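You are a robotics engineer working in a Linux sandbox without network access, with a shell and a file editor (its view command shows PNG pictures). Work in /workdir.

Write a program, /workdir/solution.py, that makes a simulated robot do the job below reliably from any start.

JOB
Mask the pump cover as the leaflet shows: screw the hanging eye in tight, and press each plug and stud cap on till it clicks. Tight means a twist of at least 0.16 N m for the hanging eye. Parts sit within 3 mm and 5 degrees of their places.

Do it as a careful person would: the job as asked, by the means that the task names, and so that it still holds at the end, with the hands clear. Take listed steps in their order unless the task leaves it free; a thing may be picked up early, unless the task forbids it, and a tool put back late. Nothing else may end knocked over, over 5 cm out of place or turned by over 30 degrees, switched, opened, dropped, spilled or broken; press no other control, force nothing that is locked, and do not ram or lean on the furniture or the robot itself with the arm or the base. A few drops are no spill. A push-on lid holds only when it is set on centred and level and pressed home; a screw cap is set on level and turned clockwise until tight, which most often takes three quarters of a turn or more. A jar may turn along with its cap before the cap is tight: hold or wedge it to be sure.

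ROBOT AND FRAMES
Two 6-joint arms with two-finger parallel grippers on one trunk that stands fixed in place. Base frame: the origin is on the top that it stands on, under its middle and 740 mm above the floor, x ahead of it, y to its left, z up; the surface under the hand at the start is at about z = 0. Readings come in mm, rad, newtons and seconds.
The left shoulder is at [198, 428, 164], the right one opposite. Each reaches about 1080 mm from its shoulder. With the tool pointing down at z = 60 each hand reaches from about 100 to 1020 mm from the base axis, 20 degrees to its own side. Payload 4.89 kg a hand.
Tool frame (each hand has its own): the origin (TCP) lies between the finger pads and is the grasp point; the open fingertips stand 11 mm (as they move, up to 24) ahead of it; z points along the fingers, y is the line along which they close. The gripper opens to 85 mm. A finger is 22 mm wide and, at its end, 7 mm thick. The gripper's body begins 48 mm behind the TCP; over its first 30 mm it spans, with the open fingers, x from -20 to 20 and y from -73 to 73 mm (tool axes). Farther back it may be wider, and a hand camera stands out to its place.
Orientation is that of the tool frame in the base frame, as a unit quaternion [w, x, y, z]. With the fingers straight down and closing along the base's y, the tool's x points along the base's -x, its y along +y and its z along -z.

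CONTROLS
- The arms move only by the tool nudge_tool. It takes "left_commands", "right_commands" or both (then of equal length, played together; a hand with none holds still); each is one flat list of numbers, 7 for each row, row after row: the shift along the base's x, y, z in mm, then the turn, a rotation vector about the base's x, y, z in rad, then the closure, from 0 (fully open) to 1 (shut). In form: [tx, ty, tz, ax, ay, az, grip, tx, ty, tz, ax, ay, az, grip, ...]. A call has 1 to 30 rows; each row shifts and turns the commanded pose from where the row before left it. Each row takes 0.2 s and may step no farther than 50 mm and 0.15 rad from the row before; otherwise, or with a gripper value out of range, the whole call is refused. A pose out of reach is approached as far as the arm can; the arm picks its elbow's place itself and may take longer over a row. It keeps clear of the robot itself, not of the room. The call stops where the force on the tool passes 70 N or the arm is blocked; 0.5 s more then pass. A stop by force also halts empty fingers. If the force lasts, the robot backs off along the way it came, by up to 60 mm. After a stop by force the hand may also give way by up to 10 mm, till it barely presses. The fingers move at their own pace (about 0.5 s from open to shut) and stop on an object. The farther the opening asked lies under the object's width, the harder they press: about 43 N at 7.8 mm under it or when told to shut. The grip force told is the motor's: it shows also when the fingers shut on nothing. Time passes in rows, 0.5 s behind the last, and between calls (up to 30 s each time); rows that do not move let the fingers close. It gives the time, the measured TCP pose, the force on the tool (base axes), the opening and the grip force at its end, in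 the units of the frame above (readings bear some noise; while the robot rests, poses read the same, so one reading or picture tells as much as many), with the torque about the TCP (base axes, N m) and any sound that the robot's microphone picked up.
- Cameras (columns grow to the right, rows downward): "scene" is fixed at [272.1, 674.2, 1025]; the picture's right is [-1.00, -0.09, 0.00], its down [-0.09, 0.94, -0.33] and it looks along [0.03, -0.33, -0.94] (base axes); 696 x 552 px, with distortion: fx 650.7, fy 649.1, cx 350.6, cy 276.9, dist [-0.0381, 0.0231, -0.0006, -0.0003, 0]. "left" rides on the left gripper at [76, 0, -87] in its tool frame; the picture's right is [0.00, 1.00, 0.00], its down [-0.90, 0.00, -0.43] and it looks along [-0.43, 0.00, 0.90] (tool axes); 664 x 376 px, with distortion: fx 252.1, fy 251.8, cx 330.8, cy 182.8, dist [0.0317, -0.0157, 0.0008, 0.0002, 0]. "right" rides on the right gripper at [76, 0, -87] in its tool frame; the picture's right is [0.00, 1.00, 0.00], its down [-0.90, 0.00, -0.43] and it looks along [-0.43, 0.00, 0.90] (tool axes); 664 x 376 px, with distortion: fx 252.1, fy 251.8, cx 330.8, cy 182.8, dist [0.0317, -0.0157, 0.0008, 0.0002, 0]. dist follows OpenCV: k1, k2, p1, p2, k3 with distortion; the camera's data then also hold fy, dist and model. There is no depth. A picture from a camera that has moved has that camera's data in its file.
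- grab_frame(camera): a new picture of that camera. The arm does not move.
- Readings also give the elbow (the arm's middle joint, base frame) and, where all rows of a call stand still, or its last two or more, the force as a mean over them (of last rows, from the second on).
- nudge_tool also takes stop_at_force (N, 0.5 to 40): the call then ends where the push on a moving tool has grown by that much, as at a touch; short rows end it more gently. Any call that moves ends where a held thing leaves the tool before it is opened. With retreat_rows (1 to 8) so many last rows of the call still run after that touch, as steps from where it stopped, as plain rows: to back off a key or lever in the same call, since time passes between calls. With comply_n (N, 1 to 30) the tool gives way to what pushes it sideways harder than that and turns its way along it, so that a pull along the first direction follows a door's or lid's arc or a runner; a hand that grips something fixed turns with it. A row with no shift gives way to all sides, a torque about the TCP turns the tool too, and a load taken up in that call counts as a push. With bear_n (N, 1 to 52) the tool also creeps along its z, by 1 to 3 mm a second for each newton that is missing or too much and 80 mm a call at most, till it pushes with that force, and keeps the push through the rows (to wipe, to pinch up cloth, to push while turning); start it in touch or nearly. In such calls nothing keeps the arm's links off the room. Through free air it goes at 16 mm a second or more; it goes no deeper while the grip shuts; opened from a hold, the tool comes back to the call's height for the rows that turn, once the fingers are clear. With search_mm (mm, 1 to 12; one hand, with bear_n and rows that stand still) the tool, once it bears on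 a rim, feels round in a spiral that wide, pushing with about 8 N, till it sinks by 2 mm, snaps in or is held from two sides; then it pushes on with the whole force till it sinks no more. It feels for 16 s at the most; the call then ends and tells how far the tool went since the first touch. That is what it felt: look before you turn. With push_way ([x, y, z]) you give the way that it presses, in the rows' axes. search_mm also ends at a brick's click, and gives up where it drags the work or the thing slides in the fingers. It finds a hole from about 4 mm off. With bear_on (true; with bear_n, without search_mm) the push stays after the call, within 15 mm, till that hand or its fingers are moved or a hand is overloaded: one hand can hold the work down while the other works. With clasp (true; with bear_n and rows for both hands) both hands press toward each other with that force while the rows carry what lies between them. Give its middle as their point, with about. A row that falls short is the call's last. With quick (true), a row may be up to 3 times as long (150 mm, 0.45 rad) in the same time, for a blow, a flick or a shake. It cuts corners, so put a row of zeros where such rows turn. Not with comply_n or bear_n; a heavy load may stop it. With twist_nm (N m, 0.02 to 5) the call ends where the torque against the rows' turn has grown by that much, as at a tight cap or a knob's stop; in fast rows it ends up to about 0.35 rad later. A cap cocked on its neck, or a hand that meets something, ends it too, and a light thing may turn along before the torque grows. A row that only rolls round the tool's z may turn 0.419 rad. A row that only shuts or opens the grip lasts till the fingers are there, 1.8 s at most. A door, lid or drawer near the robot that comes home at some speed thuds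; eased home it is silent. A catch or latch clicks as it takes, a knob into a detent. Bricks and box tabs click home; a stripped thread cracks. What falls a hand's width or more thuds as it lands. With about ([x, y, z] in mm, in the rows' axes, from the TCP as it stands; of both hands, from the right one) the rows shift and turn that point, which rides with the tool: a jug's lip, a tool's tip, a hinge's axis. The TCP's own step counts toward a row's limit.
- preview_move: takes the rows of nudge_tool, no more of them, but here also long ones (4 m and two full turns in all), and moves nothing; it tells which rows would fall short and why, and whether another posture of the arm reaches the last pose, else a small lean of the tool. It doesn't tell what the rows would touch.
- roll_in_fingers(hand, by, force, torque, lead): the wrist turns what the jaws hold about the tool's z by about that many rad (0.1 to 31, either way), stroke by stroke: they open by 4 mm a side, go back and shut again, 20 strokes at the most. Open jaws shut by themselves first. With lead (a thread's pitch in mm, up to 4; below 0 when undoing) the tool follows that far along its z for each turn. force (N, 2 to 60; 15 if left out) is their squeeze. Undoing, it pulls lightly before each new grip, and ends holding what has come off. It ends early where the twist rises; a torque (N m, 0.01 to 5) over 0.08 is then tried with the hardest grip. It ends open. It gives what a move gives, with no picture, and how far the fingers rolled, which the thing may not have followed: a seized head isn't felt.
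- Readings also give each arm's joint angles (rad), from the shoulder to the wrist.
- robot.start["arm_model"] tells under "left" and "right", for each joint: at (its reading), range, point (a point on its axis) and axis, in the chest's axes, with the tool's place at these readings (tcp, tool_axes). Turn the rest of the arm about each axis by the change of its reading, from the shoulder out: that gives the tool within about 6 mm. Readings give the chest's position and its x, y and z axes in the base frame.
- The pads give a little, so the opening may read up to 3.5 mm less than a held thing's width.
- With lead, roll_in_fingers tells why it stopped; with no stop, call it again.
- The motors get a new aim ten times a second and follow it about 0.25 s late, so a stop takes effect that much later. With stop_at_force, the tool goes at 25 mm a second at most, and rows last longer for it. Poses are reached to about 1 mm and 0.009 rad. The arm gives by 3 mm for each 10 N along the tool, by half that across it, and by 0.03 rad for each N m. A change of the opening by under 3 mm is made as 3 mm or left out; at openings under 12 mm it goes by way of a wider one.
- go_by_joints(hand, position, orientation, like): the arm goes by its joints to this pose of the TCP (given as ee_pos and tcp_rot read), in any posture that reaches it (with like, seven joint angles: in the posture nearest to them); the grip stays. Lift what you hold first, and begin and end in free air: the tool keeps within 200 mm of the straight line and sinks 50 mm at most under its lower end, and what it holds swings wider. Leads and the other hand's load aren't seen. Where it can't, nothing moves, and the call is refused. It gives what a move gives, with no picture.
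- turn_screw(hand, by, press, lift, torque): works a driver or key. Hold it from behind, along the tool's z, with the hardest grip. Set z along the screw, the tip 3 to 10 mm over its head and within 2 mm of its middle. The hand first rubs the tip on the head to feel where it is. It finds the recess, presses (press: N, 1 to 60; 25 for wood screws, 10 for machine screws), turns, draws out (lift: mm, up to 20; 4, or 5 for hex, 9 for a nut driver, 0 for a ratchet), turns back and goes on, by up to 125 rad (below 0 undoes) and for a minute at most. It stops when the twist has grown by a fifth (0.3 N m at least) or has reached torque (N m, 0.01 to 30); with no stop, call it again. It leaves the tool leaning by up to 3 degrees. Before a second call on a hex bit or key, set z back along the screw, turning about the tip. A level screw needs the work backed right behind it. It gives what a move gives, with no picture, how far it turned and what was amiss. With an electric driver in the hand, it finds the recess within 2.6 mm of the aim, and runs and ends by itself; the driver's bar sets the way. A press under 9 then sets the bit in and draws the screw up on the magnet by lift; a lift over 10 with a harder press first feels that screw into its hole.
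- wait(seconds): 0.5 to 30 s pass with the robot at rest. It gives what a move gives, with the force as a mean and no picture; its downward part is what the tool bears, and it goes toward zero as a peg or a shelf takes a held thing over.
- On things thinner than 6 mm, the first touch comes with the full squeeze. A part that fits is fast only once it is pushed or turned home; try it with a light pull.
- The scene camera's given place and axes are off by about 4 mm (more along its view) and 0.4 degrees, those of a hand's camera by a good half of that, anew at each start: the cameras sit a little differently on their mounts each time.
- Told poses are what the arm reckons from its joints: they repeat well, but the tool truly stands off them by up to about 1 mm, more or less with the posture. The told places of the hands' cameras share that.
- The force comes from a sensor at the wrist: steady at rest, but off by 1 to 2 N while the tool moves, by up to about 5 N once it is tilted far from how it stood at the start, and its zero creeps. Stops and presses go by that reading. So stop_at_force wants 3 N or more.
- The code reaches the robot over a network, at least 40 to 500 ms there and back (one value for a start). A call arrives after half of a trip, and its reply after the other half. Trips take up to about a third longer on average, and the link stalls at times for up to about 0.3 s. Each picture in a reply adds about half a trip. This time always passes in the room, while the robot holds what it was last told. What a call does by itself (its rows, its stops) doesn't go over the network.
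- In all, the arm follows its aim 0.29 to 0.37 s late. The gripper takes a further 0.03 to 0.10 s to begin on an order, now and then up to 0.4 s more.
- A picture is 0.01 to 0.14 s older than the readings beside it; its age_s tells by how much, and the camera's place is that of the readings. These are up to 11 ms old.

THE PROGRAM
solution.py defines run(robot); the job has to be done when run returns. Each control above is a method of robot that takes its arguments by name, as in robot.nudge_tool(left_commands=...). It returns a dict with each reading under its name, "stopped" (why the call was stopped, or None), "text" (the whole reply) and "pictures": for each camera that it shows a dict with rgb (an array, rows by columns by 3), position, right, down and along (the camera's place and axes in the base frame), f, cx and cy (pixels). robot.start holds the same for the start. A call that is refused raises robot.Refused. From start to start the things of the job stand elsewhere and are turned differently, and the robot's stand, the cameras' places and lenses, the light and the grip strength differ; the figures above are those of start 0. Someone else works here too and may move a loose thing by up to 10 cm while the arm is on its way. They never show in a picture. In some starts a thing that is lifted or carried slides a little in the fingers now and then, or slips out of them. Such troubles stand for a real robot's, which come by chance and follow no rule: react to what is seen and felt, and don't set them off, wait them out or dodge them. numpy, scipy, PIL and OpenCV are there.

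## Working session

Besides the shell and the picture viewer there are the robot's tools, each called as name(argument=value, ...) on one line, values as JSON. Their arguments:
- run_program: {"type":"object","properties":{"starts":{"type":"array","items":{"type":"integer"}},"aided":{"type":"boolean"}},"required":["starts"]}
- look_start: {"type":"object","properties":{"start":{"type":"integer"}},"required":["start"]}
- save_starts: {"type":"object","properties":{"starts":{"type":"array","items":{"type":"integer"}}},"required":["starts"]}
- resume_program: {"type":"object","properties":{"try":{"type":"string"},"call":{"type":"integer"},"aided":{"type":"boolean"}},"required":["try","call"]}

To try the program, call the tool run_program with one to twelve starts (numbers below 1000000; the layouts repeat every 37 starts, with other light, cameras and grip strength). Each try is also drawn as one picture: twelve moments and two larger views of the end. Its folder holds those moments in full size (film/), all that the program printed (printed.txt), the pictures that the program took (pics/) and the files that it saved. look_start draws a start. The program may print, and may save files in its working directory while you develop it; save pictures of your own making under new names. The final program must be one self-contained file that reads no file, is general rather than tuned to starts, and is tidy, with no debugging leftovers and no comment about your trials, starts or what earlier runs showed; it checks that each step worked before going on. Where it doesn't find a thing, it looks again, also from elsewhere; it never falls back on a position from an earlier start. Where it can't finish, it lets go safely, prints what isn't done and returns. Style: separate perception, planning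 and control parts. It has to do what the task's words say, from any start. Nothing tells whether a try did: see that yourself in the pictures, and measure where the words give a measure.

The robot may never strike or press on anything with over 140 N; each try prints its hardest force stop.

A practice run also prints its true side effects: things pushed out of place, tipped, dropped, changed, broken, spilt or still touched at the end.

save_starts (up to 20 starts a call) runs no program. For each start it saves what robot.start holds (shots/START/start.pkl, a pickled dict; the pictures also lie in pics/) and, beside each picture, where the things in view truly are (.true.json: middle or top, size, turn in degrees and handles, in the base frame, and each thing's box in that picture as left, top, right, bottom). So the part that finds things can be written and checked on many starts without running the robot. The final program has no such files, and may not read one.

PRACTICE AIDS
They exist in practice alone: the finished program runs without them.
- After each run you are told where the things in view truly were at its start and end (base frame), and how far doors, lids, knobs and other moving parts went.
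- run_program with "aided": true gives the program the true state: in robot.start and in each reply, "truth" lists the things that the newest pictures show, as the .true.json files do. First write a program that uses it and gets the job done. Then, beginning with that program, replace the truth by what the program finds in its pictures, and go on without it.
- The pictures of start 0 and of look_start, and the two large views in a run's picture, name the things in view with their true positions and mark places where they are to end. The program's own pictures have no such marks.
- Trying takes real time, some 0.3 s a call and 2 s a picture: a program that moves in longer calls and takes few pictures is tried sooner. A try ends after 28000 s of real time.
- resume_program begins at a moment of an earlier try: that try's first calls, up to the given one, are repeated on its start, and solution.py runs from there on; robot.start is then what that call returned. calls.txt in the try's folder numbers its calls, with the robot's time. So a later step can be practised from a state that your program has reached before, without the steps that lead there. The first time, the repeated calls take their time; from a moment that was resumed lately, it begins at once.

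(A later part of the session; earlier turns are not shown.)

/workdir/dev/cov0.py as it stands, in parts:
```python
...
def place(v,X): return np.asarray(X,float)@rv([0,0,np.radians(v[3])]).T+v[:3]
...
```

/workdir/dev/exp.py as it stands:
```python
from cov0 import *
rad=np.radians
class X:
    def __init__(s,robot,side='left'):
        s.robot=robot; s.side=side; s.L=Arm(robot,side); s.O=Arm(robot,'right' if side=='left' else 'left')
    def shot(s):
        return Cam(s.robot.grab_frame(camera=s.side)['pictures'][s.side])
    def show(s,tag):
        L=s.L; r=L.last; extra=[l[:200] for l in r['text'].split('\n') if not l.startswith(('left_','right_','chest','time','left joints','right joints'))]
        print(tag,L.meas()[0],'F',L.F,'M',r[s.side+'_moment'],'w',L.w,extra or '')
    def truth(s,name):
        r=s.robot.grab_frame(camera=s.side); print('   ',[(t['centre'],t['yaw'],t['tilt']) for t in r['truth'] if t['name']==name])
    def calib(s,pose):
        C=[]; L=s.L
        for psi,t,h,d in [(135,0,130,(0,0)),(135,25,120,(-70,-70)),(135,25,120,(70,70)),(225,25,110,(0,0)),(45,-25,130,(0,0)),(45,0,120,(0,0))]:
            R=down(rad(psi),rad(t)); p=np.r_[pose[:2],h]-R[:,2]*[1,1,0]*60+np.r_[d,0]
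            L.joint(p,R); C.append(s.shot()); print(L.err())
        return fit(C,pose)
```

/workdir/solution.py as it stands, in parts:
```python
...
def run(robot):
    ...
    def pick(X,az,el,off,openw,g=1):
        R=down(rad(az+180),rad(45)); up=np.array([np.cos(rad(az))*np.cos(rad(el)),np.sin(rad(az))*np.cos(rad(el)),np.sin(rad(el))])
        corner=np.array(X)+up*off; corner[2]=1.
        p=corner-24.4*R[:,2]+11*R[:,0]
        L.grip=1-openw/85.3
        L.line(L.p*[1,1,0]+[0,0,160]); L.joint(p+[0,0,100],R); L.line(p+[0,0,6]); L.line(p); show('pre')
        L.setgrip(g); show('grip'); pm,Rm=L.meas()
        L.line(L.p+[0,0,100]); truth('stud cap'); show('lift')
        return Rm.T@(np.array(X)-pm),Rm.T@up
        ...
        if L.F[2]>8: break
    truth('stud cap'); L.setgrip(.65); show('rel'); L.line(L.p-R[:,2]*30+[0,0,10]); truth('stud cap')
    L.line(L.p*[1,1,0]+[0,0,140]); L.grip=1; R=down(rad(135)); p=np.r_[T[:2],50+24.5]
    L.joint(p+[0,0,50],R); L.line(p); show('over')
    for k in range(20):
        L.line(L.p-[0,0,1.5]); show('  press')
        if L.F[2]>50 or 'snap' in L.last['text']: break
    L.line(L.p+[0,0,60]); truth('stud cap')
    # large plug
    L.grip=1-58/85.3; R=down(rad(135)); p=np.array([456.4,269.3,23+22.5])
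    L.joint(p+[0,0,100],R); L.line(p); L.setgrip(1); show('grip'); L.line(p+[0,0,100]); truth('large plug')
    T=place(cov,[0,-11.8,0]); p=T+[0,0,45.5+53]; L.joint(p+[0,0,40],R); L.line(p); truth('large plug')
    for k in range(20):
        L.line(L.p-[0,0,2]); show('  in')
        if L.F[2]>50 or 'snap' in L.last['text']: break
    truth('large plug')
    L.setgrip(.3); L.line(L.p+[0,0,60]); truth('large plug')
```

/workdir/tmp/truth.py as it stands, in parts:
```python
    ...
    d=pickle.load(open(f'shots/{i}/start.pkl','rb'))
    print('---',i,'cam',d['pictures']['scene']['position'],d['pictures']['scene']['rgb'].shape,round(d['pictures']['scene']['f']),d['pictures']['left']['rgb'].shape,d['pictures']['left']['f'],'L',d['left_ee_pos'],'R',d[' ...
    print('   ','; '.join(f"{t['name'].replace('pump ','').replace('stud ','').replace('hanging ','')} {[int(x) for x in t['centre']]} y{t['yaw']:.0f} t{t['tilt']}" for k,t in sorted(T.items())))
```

View /workdir/tmp/a.png

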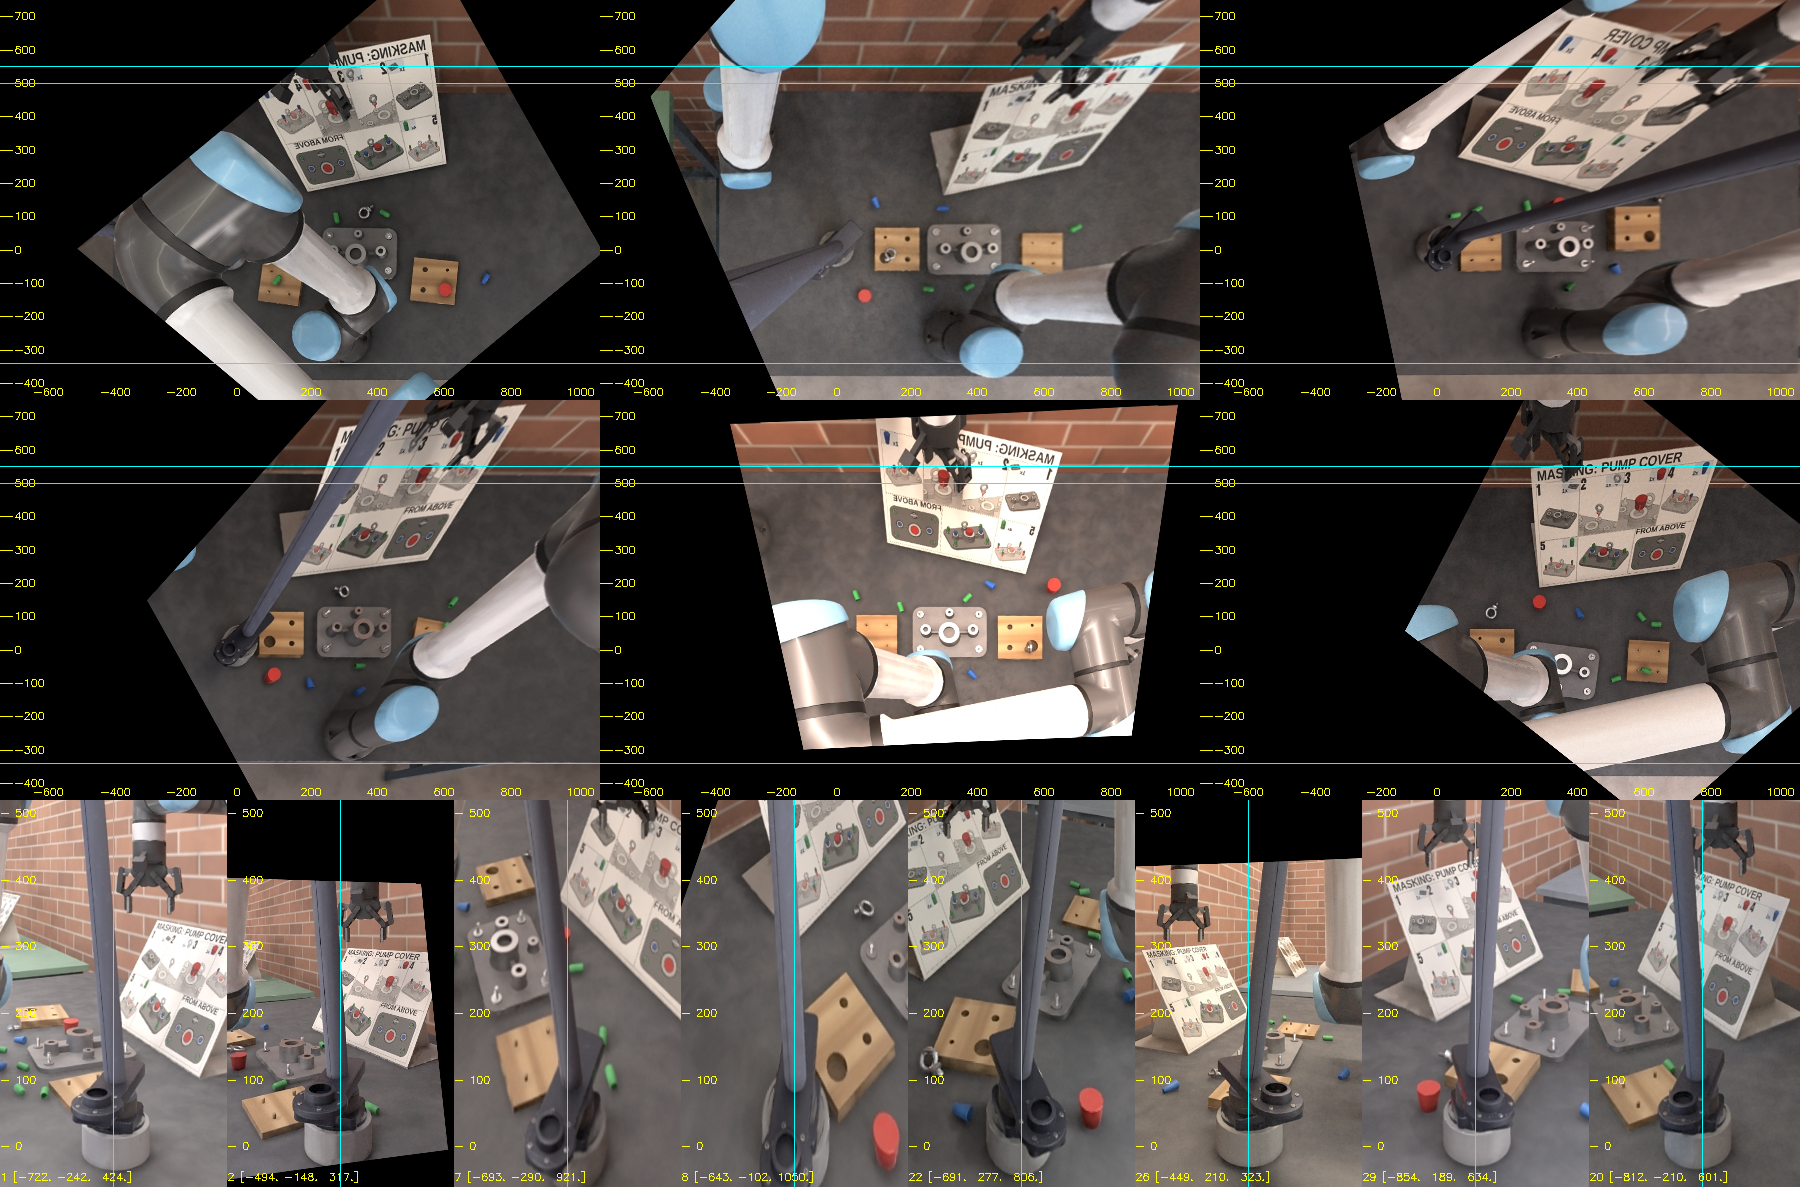

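```bash
cd /workdir
mkdir -p dev/src; cat > dev/src/00_head.py <<'E'
"""Mask a pump cover: hanging eye, large plug, two small plugs, four stud caps, in that order.

The arm nearer to the cover looks the bench over with its hand camera, and calibrates that camera
on the cover. It takes each part with a slanted hand, turns it upright and stands it in its seat.
Then it comes from above, to screw the eye tight or to press a plug or cap till it snaps.
Lengths are in mm and angles in rad; places are in the base frame unless said otherwise.
"""
from dataclasses import dataclass, field, replace
from functools import cached_property, lru_cache
from itertools import product

import cv2
import numpy as np
from numpy.linalg import norm
from scipy.ndimage import map_coordinates
from scipy.optimize import least_squares
from scipy.spatial.transform import Rotation

# ======================================================================================
# Geometry
# ======================================================================================

EX, EY, UP = np.eye(3)
rad = np.radians


def unit(v):
    v = np.asarray(v, float)
    return v / np.maximum(norm(v, axis=-1, keepdims=True), 1e-12)


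def turn(vector):
    return Rotation.from_rotvec(vector).as_matrix()


def turn_vector(matrix):
    return Rotation.from_matrix(matrix).as_rotvec()


def heading(azimuth):
    return np.stack([np.cos(azimuth), np.sin(azimuth), np.zeros_like(azimuth, float)], -1)


def azimuth_of(v):
    return float(np.arctan2(v[1], v[0]))


def angle_between(a, b):
    return float(np.arccos(np.clip(unit(a) @ unit(b), -1, 1)))


def around(count):
    return np.arange(count) * 2 * np.pi / count


def at_height(point, z):
    return np.array([point[0], point[1], z], float)


def axes_from(z, y=None):
    """Axes with the given z, and with y as near as may be to the given one (level if none)."""
    z = unit(z)
    if y is None:
        y = np.cross(UP, z) if abs(z[2]) < 0.999 else EY
    x = unit(np.cross(y, z))
    return np.column_stack([x, np.cross(z, x), z])


def pointing_down(azimuth, tilt=0.0):
    """Tool axes with the camera's side toward azimuth; a positive tilt swings the fingers that way."""
    return axes_from(-UP, np.cross(-UP, heading(azimuth))) @ turn(EY * tilt)


@dataclass(frozen=True, eq=False)
class Pose:
    p: np.ndarray
    R: np.ndarray = field(default_factory=lambda: np.eye(3))

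    def __matmul__(self, other):
        return Pose(self.p + self.R @ other.p, self.R @ other.R)

    def __call__(self, points):
        return np.asarray(points, float) @ self.R.T + self.p

    def local(self, points):
        return (np.asarray(points, float) - self.p) @ self.R

    def inverse(self):
        return Pose(-self.R.T @ self.p, self.R.T)

    def shifted(self, shift):
        return Pose(self.p + shift, self.R)

    def stepped(self, step):
        """Moved by a shift and a turn vector, both along its own axes."""
        return self @ Pose(np.asarray(step[:3], float), turn(step[3:6]))

    def toward(self, other, share):
        swing = turn_vector(other.R @ self.R.T)
        return Pose(self.p + share * (other.p - self.p), turn(share * swing) @ self.R)

    def gap(self, other):
        return norm(other.p - self.p), norm(turn_vector(other.R @ self.R.T))

    @property
    def axis(self):
        return self.R[:, 2]


def flat_pose(x, y, yaw, z=0.0):
    return Pose(np.array([x, y, z], float), turn(UP * yaw))


@dataclass(frozen=True, eq=False)
class Solid:
    """A prism along its own z with a rounded rectangle as its section: a box, a rod or a plate."""
    pose: Pose
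    half: tuple
    radius: float = 0.0

    def moved(self, pose):
        return Solid(pose @ self.pose, self.half, self.radius)

    def distance(self, points):
        q = np.abs(self.pose.local(points)) - self.half
        side = norm(np.maximum(q[..., :2], 0), axis=-1) + np.minimum(q[..., :2].max(-1), 0) - self.radius
        return np.hypot(np.maximum(side, 0), np.maximum(q[..., 2], 0)) + np.minimum(np.maximum(side, q[..., 2]), 0)

    @cached_property
    def corners(self):
        rim = [np.sign(d) * self.half + self.radius * d for d in heading(around(12) + 0.1)]
        return self.pose([p + UP * z for p in rim for z in (-self.half[2], self.half[2])])


def box(xs, ys, zs, radius=0.0):
    spans = np.array([xs, ys, zs], float)
    half = np.abs(spans[:, 1] - spans[:, 0]) / 2 - [radius, radius, 0]
    return Solid(Pose(spans.mean(1)), tuple(half), radius)


def rod(start, end, radius):
    start, end = np.asarray(start, float), np.asarray(end, float)
    return Solid(Pose((start + end) / 2, axes_from(end - start)), (0, 0, norm(end - start) / 2), radius)


def pillar(x, y, top, radius):
    return rod((x, y, 0), (x, y, top), radius)


E
cat > dev/src/10_models.py <<'E'
# ======================================================================================
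# Shapes of the things and of the robot
# ======================================================================================

@dataclass(frozen=True)
class Kind:
    """A sort of part. Its z axis points up when it is fitted; its origin is its (ring's) middle."""
    name: str
    profile: tuple      # (height, radius) from the lower end up
    channel: int = -1   # the colour channel that stands out; none for bare steel
    rest_slope: float = 0.0     # of its axis, as it lies on its side
    rest_height: float = 0.0    # of its origin, as it lies on its side

    @property
    def foot(self):
        return -self.profile[0][0]

    @property
    def top(self):
        return RING_RADIUS + RING_TUBE if self is EYE else self.profile[-1][0]

    def radius_at(self, height):
        return float(np.interp(height, *np.transpose(self.profile)))


RING_RADIUS, RING_TUBE = 14.0, 3.9      # the eye's ring lies in its own y-z plane
THREAD_PITCH = 1.25
EYE = Kind("hanging eye", ((-35, 4), (-22.1, 4), (-22, 10), (-19, 9.6), (-16, 7.8), (-14, 5.5)), -1, rad(-10), 6.6)
LARGE_PLUG = Kind("large plug", ((-16.5, 14.3), (16.5, 19.0)), 0, rad(8), 16.5)
SMALL_PLUG = Kind("small plug", ((-15.4, 5.45), (15.4, 9.55)), 2, rad(7.6), 7.4)
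CAP = Kind("stud cap", ((-14.25, 6.85), (11.0, 6.85), (14.25, 4.85)), 1, 0.0, 7.0)
COLOURED = (LARGE_PLUG, SMALL_PLUG, CAP)


@dataclass(frozen=True)
class Seat:
    """Where a part goes, in the cover's frame."""
    kind: Kind
    mouth: tuple    # the middle of the bore's rim or of the stud's tip
    depth: float    # how far past the mouth the part's lower end comes by its own weight
    entry: float    # how far the hand leads it in


STUDS = [(x, y) for x in (-85, 85) for y in (-50.2, 50.2)]
SEATS = ([Seat(EYE, (0, 51.3, 30), 7.0, 6.0), Seat(LARGE_PLUG, (0, -11.8, 50), 12.5, 9.0)]
         + [Seat(SMALL_PLUG, (x, 0, 38), 10.5, 7.0) for x in (-67, 67)]
         + [Seat(CAP, (x, y, 35), 18.3, 9.0) for x, y in STUDS])

# The cover's machined edges as (x, y, z, radius), and its plate as (half length, half width, height).
COVER_CIRCLES = ([(0, -11.8, 50, r) for r in (16.6, 28.6)] + [(0, 51.3, 30, r) for r in (4.0, 11.1)]
                 + [(x, 0, 38, r) for x in (-67, 67) for r in (7.26, 14.5)] + [(x, y, 15, 10) for x, y in STUDS])
COVER_PLATE = (108.2, 73.4, 11.5)
COVER_BOSSES = [pillar(0, -11.8, 50, 28.6), pillar(0, 51.3, 30, 11.1), pillar(-67, 0, 38, 14.5), pillar(67, 0, 38, 14.5)]
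COVER_STUDS = [pillar(x, y, 35, 4) for x, y in STUDS]
COVER_SOLIDS = ([box((-110, 110), (-75, 75), (0, 12), 16), box((-67, 67), (-5, 5), (0, 26))]
                + COVER_BOSSES + COVER_STUDS + [pillar(x, y, 15, 10) for x, y in STUDS])

# The leaflet's sheet leans back toward its own +y; its origin is the middle of its foot.
SHEET_HALF_WIDTH, SHEET_RISE = 210.0, np.array([0, 134.0, 265.0])
LEAFLET_SOLIDS = [Solid(Pose(SHEET_RISE / 2, axes_from(SHEET_RISE)), (1, SHEET_HALF_WIDTH, norm(SHEET_RISE) / 2), 6),
                  box((-200, 200), (70, 195), (0, 130)), box((-200, 200), (20, 195), (0, 30))]

BENCH = box((-3000, 3000), (-3000, 3000), (-100, 0))
POST_SOLIDS = [pillar(0, 0, 50, 53), box((-105, 62), (-45, 45), (45, 105), 25), rod((-15, 0, 60), (-170, 0, 1000), 28)]

FULL_OPENING = 85.3
PAD_HALF_WIDTH = 11.0
CAMERA_IN_TOOL = Pose(np.array([76.0, 0, -87.0]), axes_from((-0.4305, 0, 0.9026), (-0.9026, 0, -0.4305)))
CAMERA_SLANT = rad(25.5)


def tip_reach(opening):
    """How far the fingertips stand ahead of the TCP; they swing on links of 57 mm."""
    return 24.3 - 57.15 * (1 - np.sqrt(1 - (opening / 114.3 - 0.094) ** 2))


@lru_cache(maxsize=None)
def finger_solids(opening):
    """What the fingers hide from the hand's camera, in the tool frame."""
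    tip, solids = tip_reach(opening), []
    for side in (-1, 1):
        inner = side * opening / 2
        solids += [box((-11, 11), (inner, inner + side * 7.5), (tip - 38, tip)),
                   box((-8, 8), (inner + side * 7, inner + side * 14), (tip - 38, tip - 1)),
                   box((-15, 15), (inner + side, inner + side * 27), (tip - 54, tip - 32))]
        for root, thick in ((14, 11), (58 + opening / 9, 11)):
            link = rod((0, inner + side * (10 if root < 20 else 22), tip - 42), (0, side * root, -66), thick)
            solids.append(replace(link, half=(0, 9, link.half[2])))
    return solids + [box((-22, 22), (-42, 42), (-70, -45))]


@lru_cache(maxsize=None)
def hand_balls(opening):
    """The hand as balls (x, y, z, radius) in the tool frame: tight at the pads, generous farther back."""
    tip, balls = tip_reach(opening), []
    for side in (-1, 1):
        inner = opening / 2
        balls += [(x, side * (inner + y), tip - z, 0) for x in np.linspace(-11, 11, 7) for y in (0, 3.5, 7)
                  for z in (0, 3.5, 7, 11, 15, 20, 26, 32) if abs(x) == 11 or y != 3.5 or z == 0]
        balls += [(x, side * (inner + 9.5), tip - z, 4) for x in (-4, 4) for z in (10, 15, 20, 26, 32)]
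        balls += [(x, side * (inner + y), tip - 45, 13) for x in (-5, 5) for y in (8, 18)]
        for share in (0.33, 0.66, 1):
            y, z = (inner + 18) * (1 - share) + (54 + opening / 7) * share, (tip - 45) * (1 - share) - (62 + opening / 4) * share
            balls += [(x, side * y, z, 14) for x in (-7, 7)]
        balls += [(0, side * 18, -70, 26), (-44, side * 8, -92, 18), (-44, side * 8, -109, 18)]
    balls += [(0, 0, -z, 45) for z in (118, 145, 175, 205, 240)] + [(84, 0, -98, 26), (55, 0, -113, 14)]
    return np.array(balls, float)


@lru_cache(maxsize=None)
def part_balls(kind):
    """A part as balls (x, y, z, radius) in its own frame."""
    low, high = kind.profile[0][0], kind.profile[-1][0]
    heights = np.linspace(low + kind.radius_at(low), high - kind.radius_at(high), 6)
    balls = [(0, 0, h, kind.radius_at(h)) for h in heights]
    if kind is EYE:
        balls += [(0, RING_RADIUS * c, RING_RADIUS * s, RING_TUBE) for c, s, _ in heading(around(20))]
    return np.array(balls, float)


@dataclass(eq=False)
class Part:
    kind: Kind
    pose: Pose
    doubt: float = 0.0      # how far it may be from this pose

    def solids(self):
        pose, kind = self.pose, self.kind
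        if kind is EYE:
            pieces = [((-RING_TUBE, 0, 0), (RING_TUBE, 0, 0), kind.top), (-22 * UP, -15 * UP, 10), (-35 * UP, -22 * UP, 4)]
        else:
            cuts = np.linspace(-kind.foot, kind.top, 2 if kind is CAP else 4)
            pieces = [(a * UP, b * UP, max(kind.radius_at(a), kind.radius_at(b))) for a, b in zip(cuts, cuts[1:])]
        grown = [(a - unit(np.subtract(b, a)) * self.doubt, b + unit(np.subtract(b, a)) * self.doubt, r + self.doubt)
                 for a, b, r in pieces]
        return [rod(*piece).moved(pose) for piece in grown]


class Chain:
    """Kinematics of one arm, with the elbow up and the wrist ahead. The left arm mirrors the right."""
    UPPER, FORE, OFFSET, WRIST, TOOL = 425.0, 392.0, 134.0, 100.0, 242.1

    def __init__(self, side, start):
        model = start["arm_model"][side]
        self.shoulder = np.add(model["point"][0], start["chest position"])
        self.mirror = np.array([1.0, 1.0 if side == "right" else -1.0, 1.0])
        self.limits = np.delete(model["range"], 2, axis=0) + [0.06, -0.06]
        self.limits[4] = 0.4, np.pi - 0.4

    def frames(self, q):
        """For rows of joint angles: tool places, tool axes, and each link as (start, end, radius)."""
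        pan, lift, bend, pitch, yaw, roll = np.atleast_2d(q).T[..., None]
        ahead = heading(pan[:, 0])
        side = np.cross(UP, ahead)
        elbow = self.UPPER * (np.sin(lift) * ahead + np.cos(lift) * UP)
        wrist = elbow + self.FORE * (np.sin(lift + bend) * ahead + np.cos(lift + bend) * UP)
        dip = lift + bend - pitch
        out = np.cos(dip) * ahead - np.sin(dip) * UP
        z = np.sin(yaw) * np.cross(side, out) + np.cos(yaw) * side
        x = -np.cos(roll) * out - np.sin(roll) * np.cross(z, out)
        knee = wrist + self.OFFSET * side
        hub = knee + self.WRIST * out
        links = [(0 * side - 150 * UP, 0 * side - 90 * UP, 72), (0 * side - 90 * UP, 0 * side + 20 * UP, 62),
                 (0 * side, 158 * side, 62), (138 * side, elbow + 138 * side, 54), (elbow + 150 * side, elbow, 60),
                 (elbow + 7 * side, wrist + 7 * side, 42), (wrist - 13 * side, knee, 44),
                 (knee - 10 * out, hub + 10 * out, 44), (hub - 20 * z, hub, 44)]
        m = self.mirror
        axes = np.stack([x, np.cross(z, x), z], -1) * m[:, None] * m
        links = [(self.shoulder + a * m, self.shoulder + b * m, r) for a, b, r in links]
        return self.shoulder + (hub + self.TOOL * z) * m, axes, links

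    def pose(self, q):
        places, axes, _ = self.frames(q)
        return Pose(places[0], axes[0])

    def joints(self, pose):
        """The joint angles for a tool pose, whatever their limits; None if there are none."""
        m = self.mirror
        x, _, z = (pose.R * m[:, None] * m).T
        hub = (pose.p - self.shoulder) * m - self.TOOL * z
        if norm(hub[:2]) <= self.OFFSET:
            return None
        pan = azimuth_of(hub) - np.arcsin(self.OFFSET / norm(hub[:2]))
        ahead = heading(pan)
        dip = np.arctan2(-z @ ahead, -z[2])
        out = np.cos(dip) * ahead - np.sin(dip) * UP
        wrist = hub - self.WRIST * out
        reach, rise = wrist @ ahead, wrist[2]
        cosine = (reach ** 2 + rise ** 2 - self.UPPER ** 2 - self.FORE ** 2) / (2 * self.UPPER * self.FORE)
        if abs(cosine) > 1:
            return None
        bend = np.arccos(cosine)
        lift = np.arctan2(reach, rise) - np.arctan2(self.FORE * np.sin(bend), self.UPPER + self.FORE * cosine)
        yaw = np.arccos(z[1] * ahead[0] - z[0] * ahead[1])
        return np.array([pan, lift, bend, lift + bend - dip, yaw, np.arctan2(-x @ np.cross(z, out), -x @ out)])

    def allowed(self, q):
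        """Which rows of joint angles lie within the limits and clear of the singular postures."""
        q = np.atleast_2d(q)
        lift, fore = q[:, 1], q[:, 1] + q[:, 2]
        ahead = self.UPPER * np.sin(lift) + self.FORE * np.sin(fore) + self.WRIST * np.cos(fore - q[:, 3])
        return ((q >= self.limits[:, 0]) & (q <= self.limits[:, 1])).all(1) & (ahead > 70) & (q[:, 2] > 0.3)

    def solids(self, q):
        places, axes, links = self.frames(q)
        hand = [box((-60, 105), (-80, 80), (-125, -55)), box((-22, 22), (-80, 80), (-55, 25)), rod(-242 * UP, -120 * UP, 45)]
        return ([rod(a[0] - r * unit(b[0] - a[0]), b[0] + r * unit(b[0] - a[0]), r) for a, b, r in links]
                + [solid.moved(Pose(places[0], axes[0])) for solid in hand])


E
cat > dev/src/30_motion.py <<'E'
# ======================================================================================
# Planning: free space
# ======================================================================================

class Failure(Exception):
    """A step that did not work out."""


class Space:
    """Tells where one arm can go among given solids, with a given opening and maybe a part in hand."""
    LINK_MARGIN, SELF_MARGIN = 12.0, 6.0

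    def __init__(self, chain, solids, opening, held=None):
        self.chain, self.solids = chain, solids
        self.hand = hand_balls(round(opening))
        if held is not None:
            balls = part_balls(held.kind)
            self.hand = np.vstack([self.hand, np.c_[held.pose(balls[:, :3]), balls[:, 3]]])

    def _room(self, points, radii):
        """The least distance between the solids and each row of balls; capped where nothing is near."""
        room = np.full(len(points), 60.0)
        middles = points.mean(1)
        spans = (norm(points - middles[:, None], axis=-1) + radii).max(1)
        for solid in self.solids:
            near = solid.distance(middles) - spans < room
            if near.any():
                room[near] = np.minimum(room[near], (solid.distance(points[near]) - radii).min(1))
        return room

    def hand_room(self, places, axes):
        points = places[:, None] + self.hand[:, :3] @ np.swapaxes(axes, 1, 2)
        front = self.hand[:, 2] > -25
        return np.minimum(*(self._room(points[:, group], self.hand[group, 3]) for group in (front, ~front)))

    def link_room(self, places, axes, links):
        def string(chosen):
            shares = [np.linspace(0, 1, 2 + int(norm(b[0] - a[0]) / 40))[:, None] for a, b, _ in chosen]
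            return (np.concatenate([a[:, None] + s * (b - a)[:, None] for (a, b, _), s in zip(chosen, shares)], 1),
                    np.concatenate([np.full(len(s), r) for (_, _, r), s in zip(chosen, shares)]))

        def off_link(link, points, radii):
            a, b, radius = link
            along = (b - a)[:, None]
            share = np.clip(((points - a[:, None]) * along).sum(-1) / (along ** 2).sum(-1), 0, 1)
            return (norm(points - a[:, None] - share[..., None] * along, axis=-1) - radii - radius).min(1)

        room = self._room(*string(links[2:])) - self.LINK_MARGIN
        hand = self.hand[(self.hand[:, 3] >= 4) & (self.hand[:, 2] > -180)]
        hand_points = places[:, None] + hand[:, :3] @ np.swapaxes(axes, 1, 2)
        wrist = string(links[6:])
        gaps = [off_link(link, hand_points, hand[:, 3]) for link in links[:6]] + [off_link(link, *wrist) for link in links[:4]]
        return np.minimum(room, np.min(gaps, 0) - self.SELF_MARGIN)

    def room(self, q):
        """The free room about the arm at each row of joint angles; below zero where it cannot be."""
        places, axes, links = self.chain.frames(q)
        room = np.minimum(self.hand_room(places, axes), 10 + self.link_room(places, axes, links) * 10)
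        return np.where(self.chain.allowed(q), room, -100.0)

    def room_at(self, *poses):
        joints = [self.chain.joints(pose) for pose in poses]
        if any(q is None for q in joints) or np.ptp(joints, axis=0).max() > 2:
            return -100.0
        return float(self.room(np.array(joints)).min())

    def _free(self, a, b, margin):
        """Whether the straight way in joint space keeps the margin, which tapers off at tight ends."""
        count = 2 + int(np.abs(b - a).max() / 0.05)
        shares = np.linspace(0, 1, count)
        if count > 12 and self.room(a + shares[3:-3:4, None] * (b - a)).min() < min(0, *self.room([a, b])) - 1:
            return False
        room = self.room(a + shares[:, None] * (b - a))
        steps = np.arange(count)
        wanted = np.minimum(margin, np.minimum(room[0] - 1 + 2 * steps, room[-1] - 1 + 2 * steps[::-1]))
        return bool((room >= wanted).all())

    def route(self, start, goal, margin=15.0):
        """Joint waypoints from start to goal: straight if free, else the shortest found by one or two detours."""
        if self._free(start, goal, margin):
            return [start, goal]
        rng = np.random.default_rng(0)
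        vias = []
        for spread in np.repeat([0.15, 0.3, 0.5, 0.8], 60):
            via = start + rng.uniform(-0.1, 1.1, 6 if spread > 0.2 else 1) * (goal - start) + rng.normal(0, spread, 6) * [0.7, 0.6, 0.6, 0.7, 0.5, 1]
            vias.append(via - [0, 0.1, 0.3, 0.4, 0, 0] * rng.uniform(0, 1.5, 1))
        vias = np.array(vias)
        vias = vias[self.room(vias) > margin]
        vias = vias[np.argsort(norm(vias - start, axis=1) + norm(vias - goal, axis=1))]
        from_start, to_goal = [], []
        for via in vias[:60]:
            first, second = self._free(start, via, margin), self._free(via, goal, margin)
            if first and second:
                return [start, via, goal]
            from_start += [via] * first
            to_goal += [via] * second
        for a, b in product(from_start[:8], to_goal[:8]):
            if self._free(a, b, margin):
                return [start, a, b, goal]
        raise Failure("no free way for the arm")


E
cat > dev/src/40_arm.py <<'E'
# ======================================================================================
# Control: one arm
# ======================================================================================

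class Link:
    """The line to the robot; keeps its newest readings."""

    def __init__(self, robot):
        self.robot, self.reading = robot, robot.start

    def call(self, control, **arguments):
        try:
            self.reading = getattr(self.robot, control)(**arguments)
        except self.robot.Refused as refusal:
            raise Failure(f"{control} was refused: {refusal}") from refusal
        return self.reading


class Arm:
    """Moves of one arm. Each starts from the measured pose, so errors do not add up."""
    STEP, TURN_STEP, ROLL_STEP, MOST_ROWS = 45.0, 0.14, 0.4, 30

    def __init__(self, link, side):
        self.link, self.side = link, side
        self.chain = Chain(side, link.robot.start)
        self.mount = Mount()
        self.asked = FULL_OPENING
        self.held = None    # the part in the fingers, with its pose in the tool frame

    def _read(self, name):
        return np.array(self.link.reading[f"{self.side}_{name}"], float)

    @property
    def pose(self):
        return Pose(self._read("ee_pos"), Rotation.from_quat(np.roll(self._read("tcp_rot"), -1)).as_matrix())

    @property
    def joints(self):
        return np.delete(self._read("joint angles"), 2)

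    @property
    def force(self):
        return self._read("ft_force")

    @property
    def twist(self):
        return float(self._read("moment")[2])

    @property
    def opening(self):
        return float(self._read("gripper_width"))

    def look(self):
        picture = self.link.robot.grab_frame(camera=self.side)["pictures"][self.side]
        return View(picture, self.mount, self.opening)

    def send(self, steps, **options):
        """Plays steps (shift, turn); returns why they were cut short, or None."""
        closure = float(np.clip(1 - self.asked / FULL_OPENING, 0, 1))
        for first in range(0, len(steps), self.MOST_ROWS):
            rows = [float(x) for step in steps[first:first + self.MOST_ROWS] for x in (*step, closure)]
            reply = self.link.call("nudge_tool", **{f"{self.side}_commands": rows}, **options)
            if reply["stopped"]:
                return reply["stopped"]
            if "out of reach" in reply["text"]:
                return "out of reach"
        return None

    def _through(self, poses, **options):
        return self.send([(*(b.p - a.p), *turn_vector(b.R @ a.R.T)) for a, b in zip(poses, poses[1:])], **options)

    def glide(self, goal, step=STEP, **options):
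        """Goes straight to a pose; returns why it was cut short, or None."""
        start = self.pose
        way, swing = start.gap(goal)
        count = int(max(way / step, swing / self.TURN_STEP)) + 1
        return self._through([start.toward(goal, k / count) for k in range(count + 1)], **options)

    def move(self, goal, **options):
        """Goes straight to a pose, through free air."""
        stop = self.glide(goal, **options)
        if stop:
            raise Failure(stop)

    def settle(self, goal, tolerance=0.4):
        """Works off what the last move left of the way to a pose."""
        for _ in range(3):
            way, swing = self.pose.gap(goal)
            if way < tolerance and swing < 0.012:
                return
            self.move(goal)

    def follow(self, waypoints):
        """Goes along straight lines in joint space."""
        poses = [self.chain.pose(waypoints[0])]
        for a, b in zip(waypoints, waypoints[1:]):
            places, axes, _ = self.chain.frames(np.linspace(a, b, 200))
            swings = Rotation.from_matrix(axes[1:] @ np.swapaxes(axes[:-1], 1, 2)).magnitude()
            effort = np.cumsum(np.maximum.reduce([norm(np.diff(places, axis=0), axis=1) / self.STEP, swings / self.TURN_STEP,
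                                                  np.full(199, np.abs(b - a).max() / 199 / 0.2)]) + 1e-9)
            count = int(effort[-1]) + 1
            shares = np.interp(np.arange(1, count + 1) / count * effort[-1], effort, np.arange(1, 200) / 199)
            poses += [self.chain.pose(a + share * (b - a)) for share in shares]
        stop = self._through(poses)
        if stop:
            raise Failure(stop)

    def set_opening(self, opening):
        self.asked = opening
        return self.send([np.zeros(6)])

    def rest(self):
        """Stands still for a moment; returns the mean force."""
        self.link.call("wait", seconds=0.5)
        return self.force


E
cat > dev/src/20_view.py <<'E'
# ======================================================================================
# Perception: pictures
# ======================================================================================

class Mount:
    """How a camera truly sits, as a small step (shift, turn) from its told place."""
    SPREAD = np.array([2.5, 2.5, 2.5, rad(0.25), rad(0.25), rad(0.25)])

    def __init__(self):
        self.step = np.zeros(6)


class View:
    """A picture with its camera. For a hand's camera, opening is that of the fingers in front of it."""

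    def __init__(self, picture, mount, opening=None):
        self.rgb, self.mount, self.opening = picture["rgb"], mount, opening
        self.told = Pose(np.array(picture["position"], float), axes_from(picture["along"], picture["down"]))
        self.focal = np.array([picture["f"], picture.get("fy", picture["f"])], float)
        self.centre = np.array([picture["cx"], picture["cy"]], float)
        self.distortion = np.array(picture.get("dist", np.zeros(5)), float)
        self.size = np.array(self.rgb.shape[1::-1])

    @property
    def camera(self):
        return self.told.stepped(self.mount.step)

    @property
    def tool(self):
        return self.told @ CAMERA_IN_TOOL.inverse()

    def project(self, points, camera=None):
        seen = (camera or self.camera).local(points)
        x, y = np.moveaxis(np.clip(seen[..., :2] / np.maximum(seen[..., 2:], 1.0), -2, 2), -1, 0)
        k1, k2, p1, p2, k3 = self.distortion
        r2 = x * x + y * y
        bounded = np.minimum(r2, 2.6)
        gain = 1 + bounded * (k1 + bounded * (k2 + bounded * k3))
        bent = np.stack([x * gain + 2 * p1 * x * y + p2 * (r2 + 2 * x * x), y * gain + p1 * (r2 + 2 * y * y) + 2 * p2 * x * y], -1)
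        return np.where(seen[..., 2:] > 1, bent * self.focal + self.centre, -1000.0)

    def rays(self, pixels):
        matrix = np.array([[self.focal[0], 0, self.centre[0]], [0, self.focal[1], self.centre[1]], [0, 0, 1]])
        flat = cv2.undistortPoints(np.asarray(pixels, float).reshape(-1, 1, 2), matrix, self.distortion).reshape(-1, 2)
        return unit(np.c_[flat, np.ones(len(flat))] @ self.camera.R.T)

    def on_level(self, pixels, z):
        """Where the rays of these pixels meet a level plane."""
        rays, eye = self.rays(pixels), self.camera.p
        return eye + rays * ((z - eye[2]) / np.minimum(rays[:, 2:], -1e-3))

    def scale(self, point):
        """Pixels to the mm at a point."""
        return self.focal[0] / max(self.camera.local(point)[2], 1.0)

    def sample(self, image, pixels, outside=0):
        flat = np.asarray(pixels, np.float32).reshape(-1, 2)
        rows = np.pad(flat, ((0, -len(flat) % 1024), (0, 0))).reshape(-1, 1024, 2)
        values = cv2.remap(image, rows, None, cv2.INTER_LINEAR, borderValue=outside)
        return values.reshape(-1, *image.shape[2:])[:len(flat)].reshape(*np.shape(pixels)[:-1], *image.shape[2:])

    def covered_by(self, solids, grow=0):
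        """A mask of the pixels that these solids cover."""
        mask, camera = np.zeros(self.rgb.shape[:2], np.uint8), self.camera
        for solid in solids:
            corners = solid.corners[camera.local(solid.corners)[:, 2] > 10]
            if len(corners) > 2:
                cv2.fillConvexPoly(mask, cv2.convexHull(np.round(self.project(corners, camera)).astype(np.int32)), 1)
        return cv2.dilate(mask, cv2.getStructuringElement(cv2.MORPH_ELLIPSE, (2 * grow + 1,) * 2))

    @cached_property
    def clear(self):
        """1 where the picture shows the room rather than the hand's own fingers."""
        mask = np.ones(self.rgb.shape[:2], np.float32)
        if self.opening is not None:
            mask -= self.covered_by([solid.moved(self.tool) for solid in finger_solids(round(self.opening))], 2)
        mask[:2], mask[-2:], mask[:, :2], mask[:, -2:] = 0, 0, 0, 0
        return mask

    def shows(self, points):
        return self.sample(self.clear, self.project(points)) > 0.99

    @cached_property
    def grey(self):
        return cv2.GaussianBlur(self.rgb.astype(np.float32).mean(2), (0, 0), 0.7)

    @cached_property
    def slope(self):
        """The gradient of the brightness' logarithm."""
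        level = np.log(self.grey + 12)
        return np.dstack([cv2.Sobel(level, cv2.CV_32F, dx, 1 - dx, scale=1 / 8) for dx in (1, 0)])


E
cat > dev/build.py <<'E'
import sys,glob
src=''.join(open(f).read() for f in sorted(glob.glob('/workdir/dev/src/*.py')))
open('/workdir/dev/sol.py','w').write(src)
for extra in sys.argv[1:]: src+='\n'+open('/workdir/dev/'+extra).read()
open('/workdir/solution.py','w').write(src.rstrip()+'\n')
E
cat > dev/x_preview.py <<'E'
def run(robot):
    link=Link(robot); L=Arm(link,'left'); R=Arm(link,'right')
    q=R.joints; sp=Space(R.chain,[BENCH],85)
    R.move(R.pose.shifted(UP*(400-R.pose.p[2])))
    R.follow([R.joints,np.array([q[0],-.55,1.45,.9,np.pi/2,q[5]])]); print(R.joints,R.pose.p)
    L.follow([L.joints,L.chain.joints(Pose(np.array([330,230,250.]),pointing_down(rad(135))))])
    rng=np.random.default_rng(1); sp=Space(L.chain,[BENCH],30); sp2=Space(L.chain,[BENCH]+POST_SOLIDS,30)
    L.set_opening(30); n=0
    while n<110:
        post=n>=70
        c=(heading(rng.uniform(-1,2))*rng.uniform(40,160) if post else np.array([60,420,0])+heading(rng.uniform(-1.8,.3))*rng.uniform(100,260))+UP*rng.uniform(30,100)
        P=Pose(c,pointing_down(rng.uniform(0,7),rng.uniform(-.9,.9))); q=L.chain.joints(P)
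        if q is None or not L.chain.allowed(q)[0]: continue
        pl,ax,li=L.chain.frames(q); lr=sp.link_room(pl,ax,li)[0]; hr=sp2.hand_room(pl,ax)[0]
        if post and not (-25<hr<15 and lr>10): continue
        if not post and not (-35<lr<20 and hr>0): continue
        try: W=sp.route(L.joints,L.chain.joints(P.shifted(UP*0)),5)
        except Failure: W=[L.joints,q]
        poses=[L.chain.pose(a+t*(b-a)) for a,b in zip(W,W[1:]) for t in np.linspace(0,1,9)]
        rows=[float(x) for a,b in zip(poses,poses[1:]) for x in (*(b.p-a.p),*turn_vector(b.R@a.R.T),.65)]
        r=robot.preview_move(left_commands=rows); n+=1
        print('post' if post else 'self',round(hr if post else lr),len(poses)-1,r['text'][:230].replace('\n',' | '), list(r.keys()) if n==1 else '')
E
python3 dev/build.py x_preview.py; cd dev; python3 - <<'E'
from sol import *
import pickle,time
d=pickle.load(open('../shots/0/start.pkl','rb'))
for s in ('left','right'):
    c=Chain(s,d); q=np.delete(d[s+'_joint angles'],2); P=c.pose(q); print(P.p,d[s+'_ee_pos'],c.joints(P)-q)
    v=View(d['pictures'][s],Mount(),85.2); print(v.tool.p, v.tool.R.round(3))
sp=Space(c,[BENCH]+POST_SOLIDS+COVER_SOLIDS,30); t=time.time(); print(sp.room(np.tile(q,(50,1)))[0],time.time()-t,len(sp.hand))
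P=pickle.load(open('../runs/006_start1/pics.pkl','rb'))
import json
ims=[]
for f,w in (('../runs/007_start1/pics/027_left',10.9),('../runs/007_start1/pics/021_left',34),('../runs/007_start1/pics/102_left',0),('../runs/004_start12/pics/007_left',85)):
    p=json.load(open(f+'.json')); p['rgb']=cv2.imread(f+'.png')[...,::-1]; m=Mount(); m.step=np.array([-3,-.5,0,0,0,0]); v=View(p,m,w)
    im=(255*(v.rgb[...,::-1]/255)**.6).astype(np.uint8).copy(); cs,_=cv2.findContours((1-v.clear).astype(np.uint8),cv2.RETR_LIST,cv2.CHAIN_APPROX_NONE); cv2.drawContours(im,cs,-1,(0,255,255),1); ims.append(im)
cv2.imwrite('../tmp/a.png',np.vstack([np.hstack(ims[:2]),np.hstack(ims[2:])]))
E
```

```text
[170.25391684 810.49580239 263.86995772] [170.5, 810.6, 264.1] [-2.22044605e-16 -2.22044605e-16  2.22044605e-16  0.00000000e+00
  0.00000000e+00 -2.22044605e-16]
[172.1115789  811.97520676 263.51014877] [[-1.     0.     0.   ]
 [ 0.     1.     0.001]
 [-0.     0.001 -1.   ]]
[465.77330632  87.45548994 261.19658671] [466.2, 87.7, 261.4] [0.00000000e+00 3.33066907e-16 0.00000000e+00 2.22044605e-16
 0.00000000e+00 1.11022302e-16]
[466.6037308   87.9497178  261.50327376] [[-1.     0.001  0.   ]
 [ 0.001  1.     0.   ]
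 [-0.     0.    -1.   ]]
60.0 0.0065555572509765625 319
```

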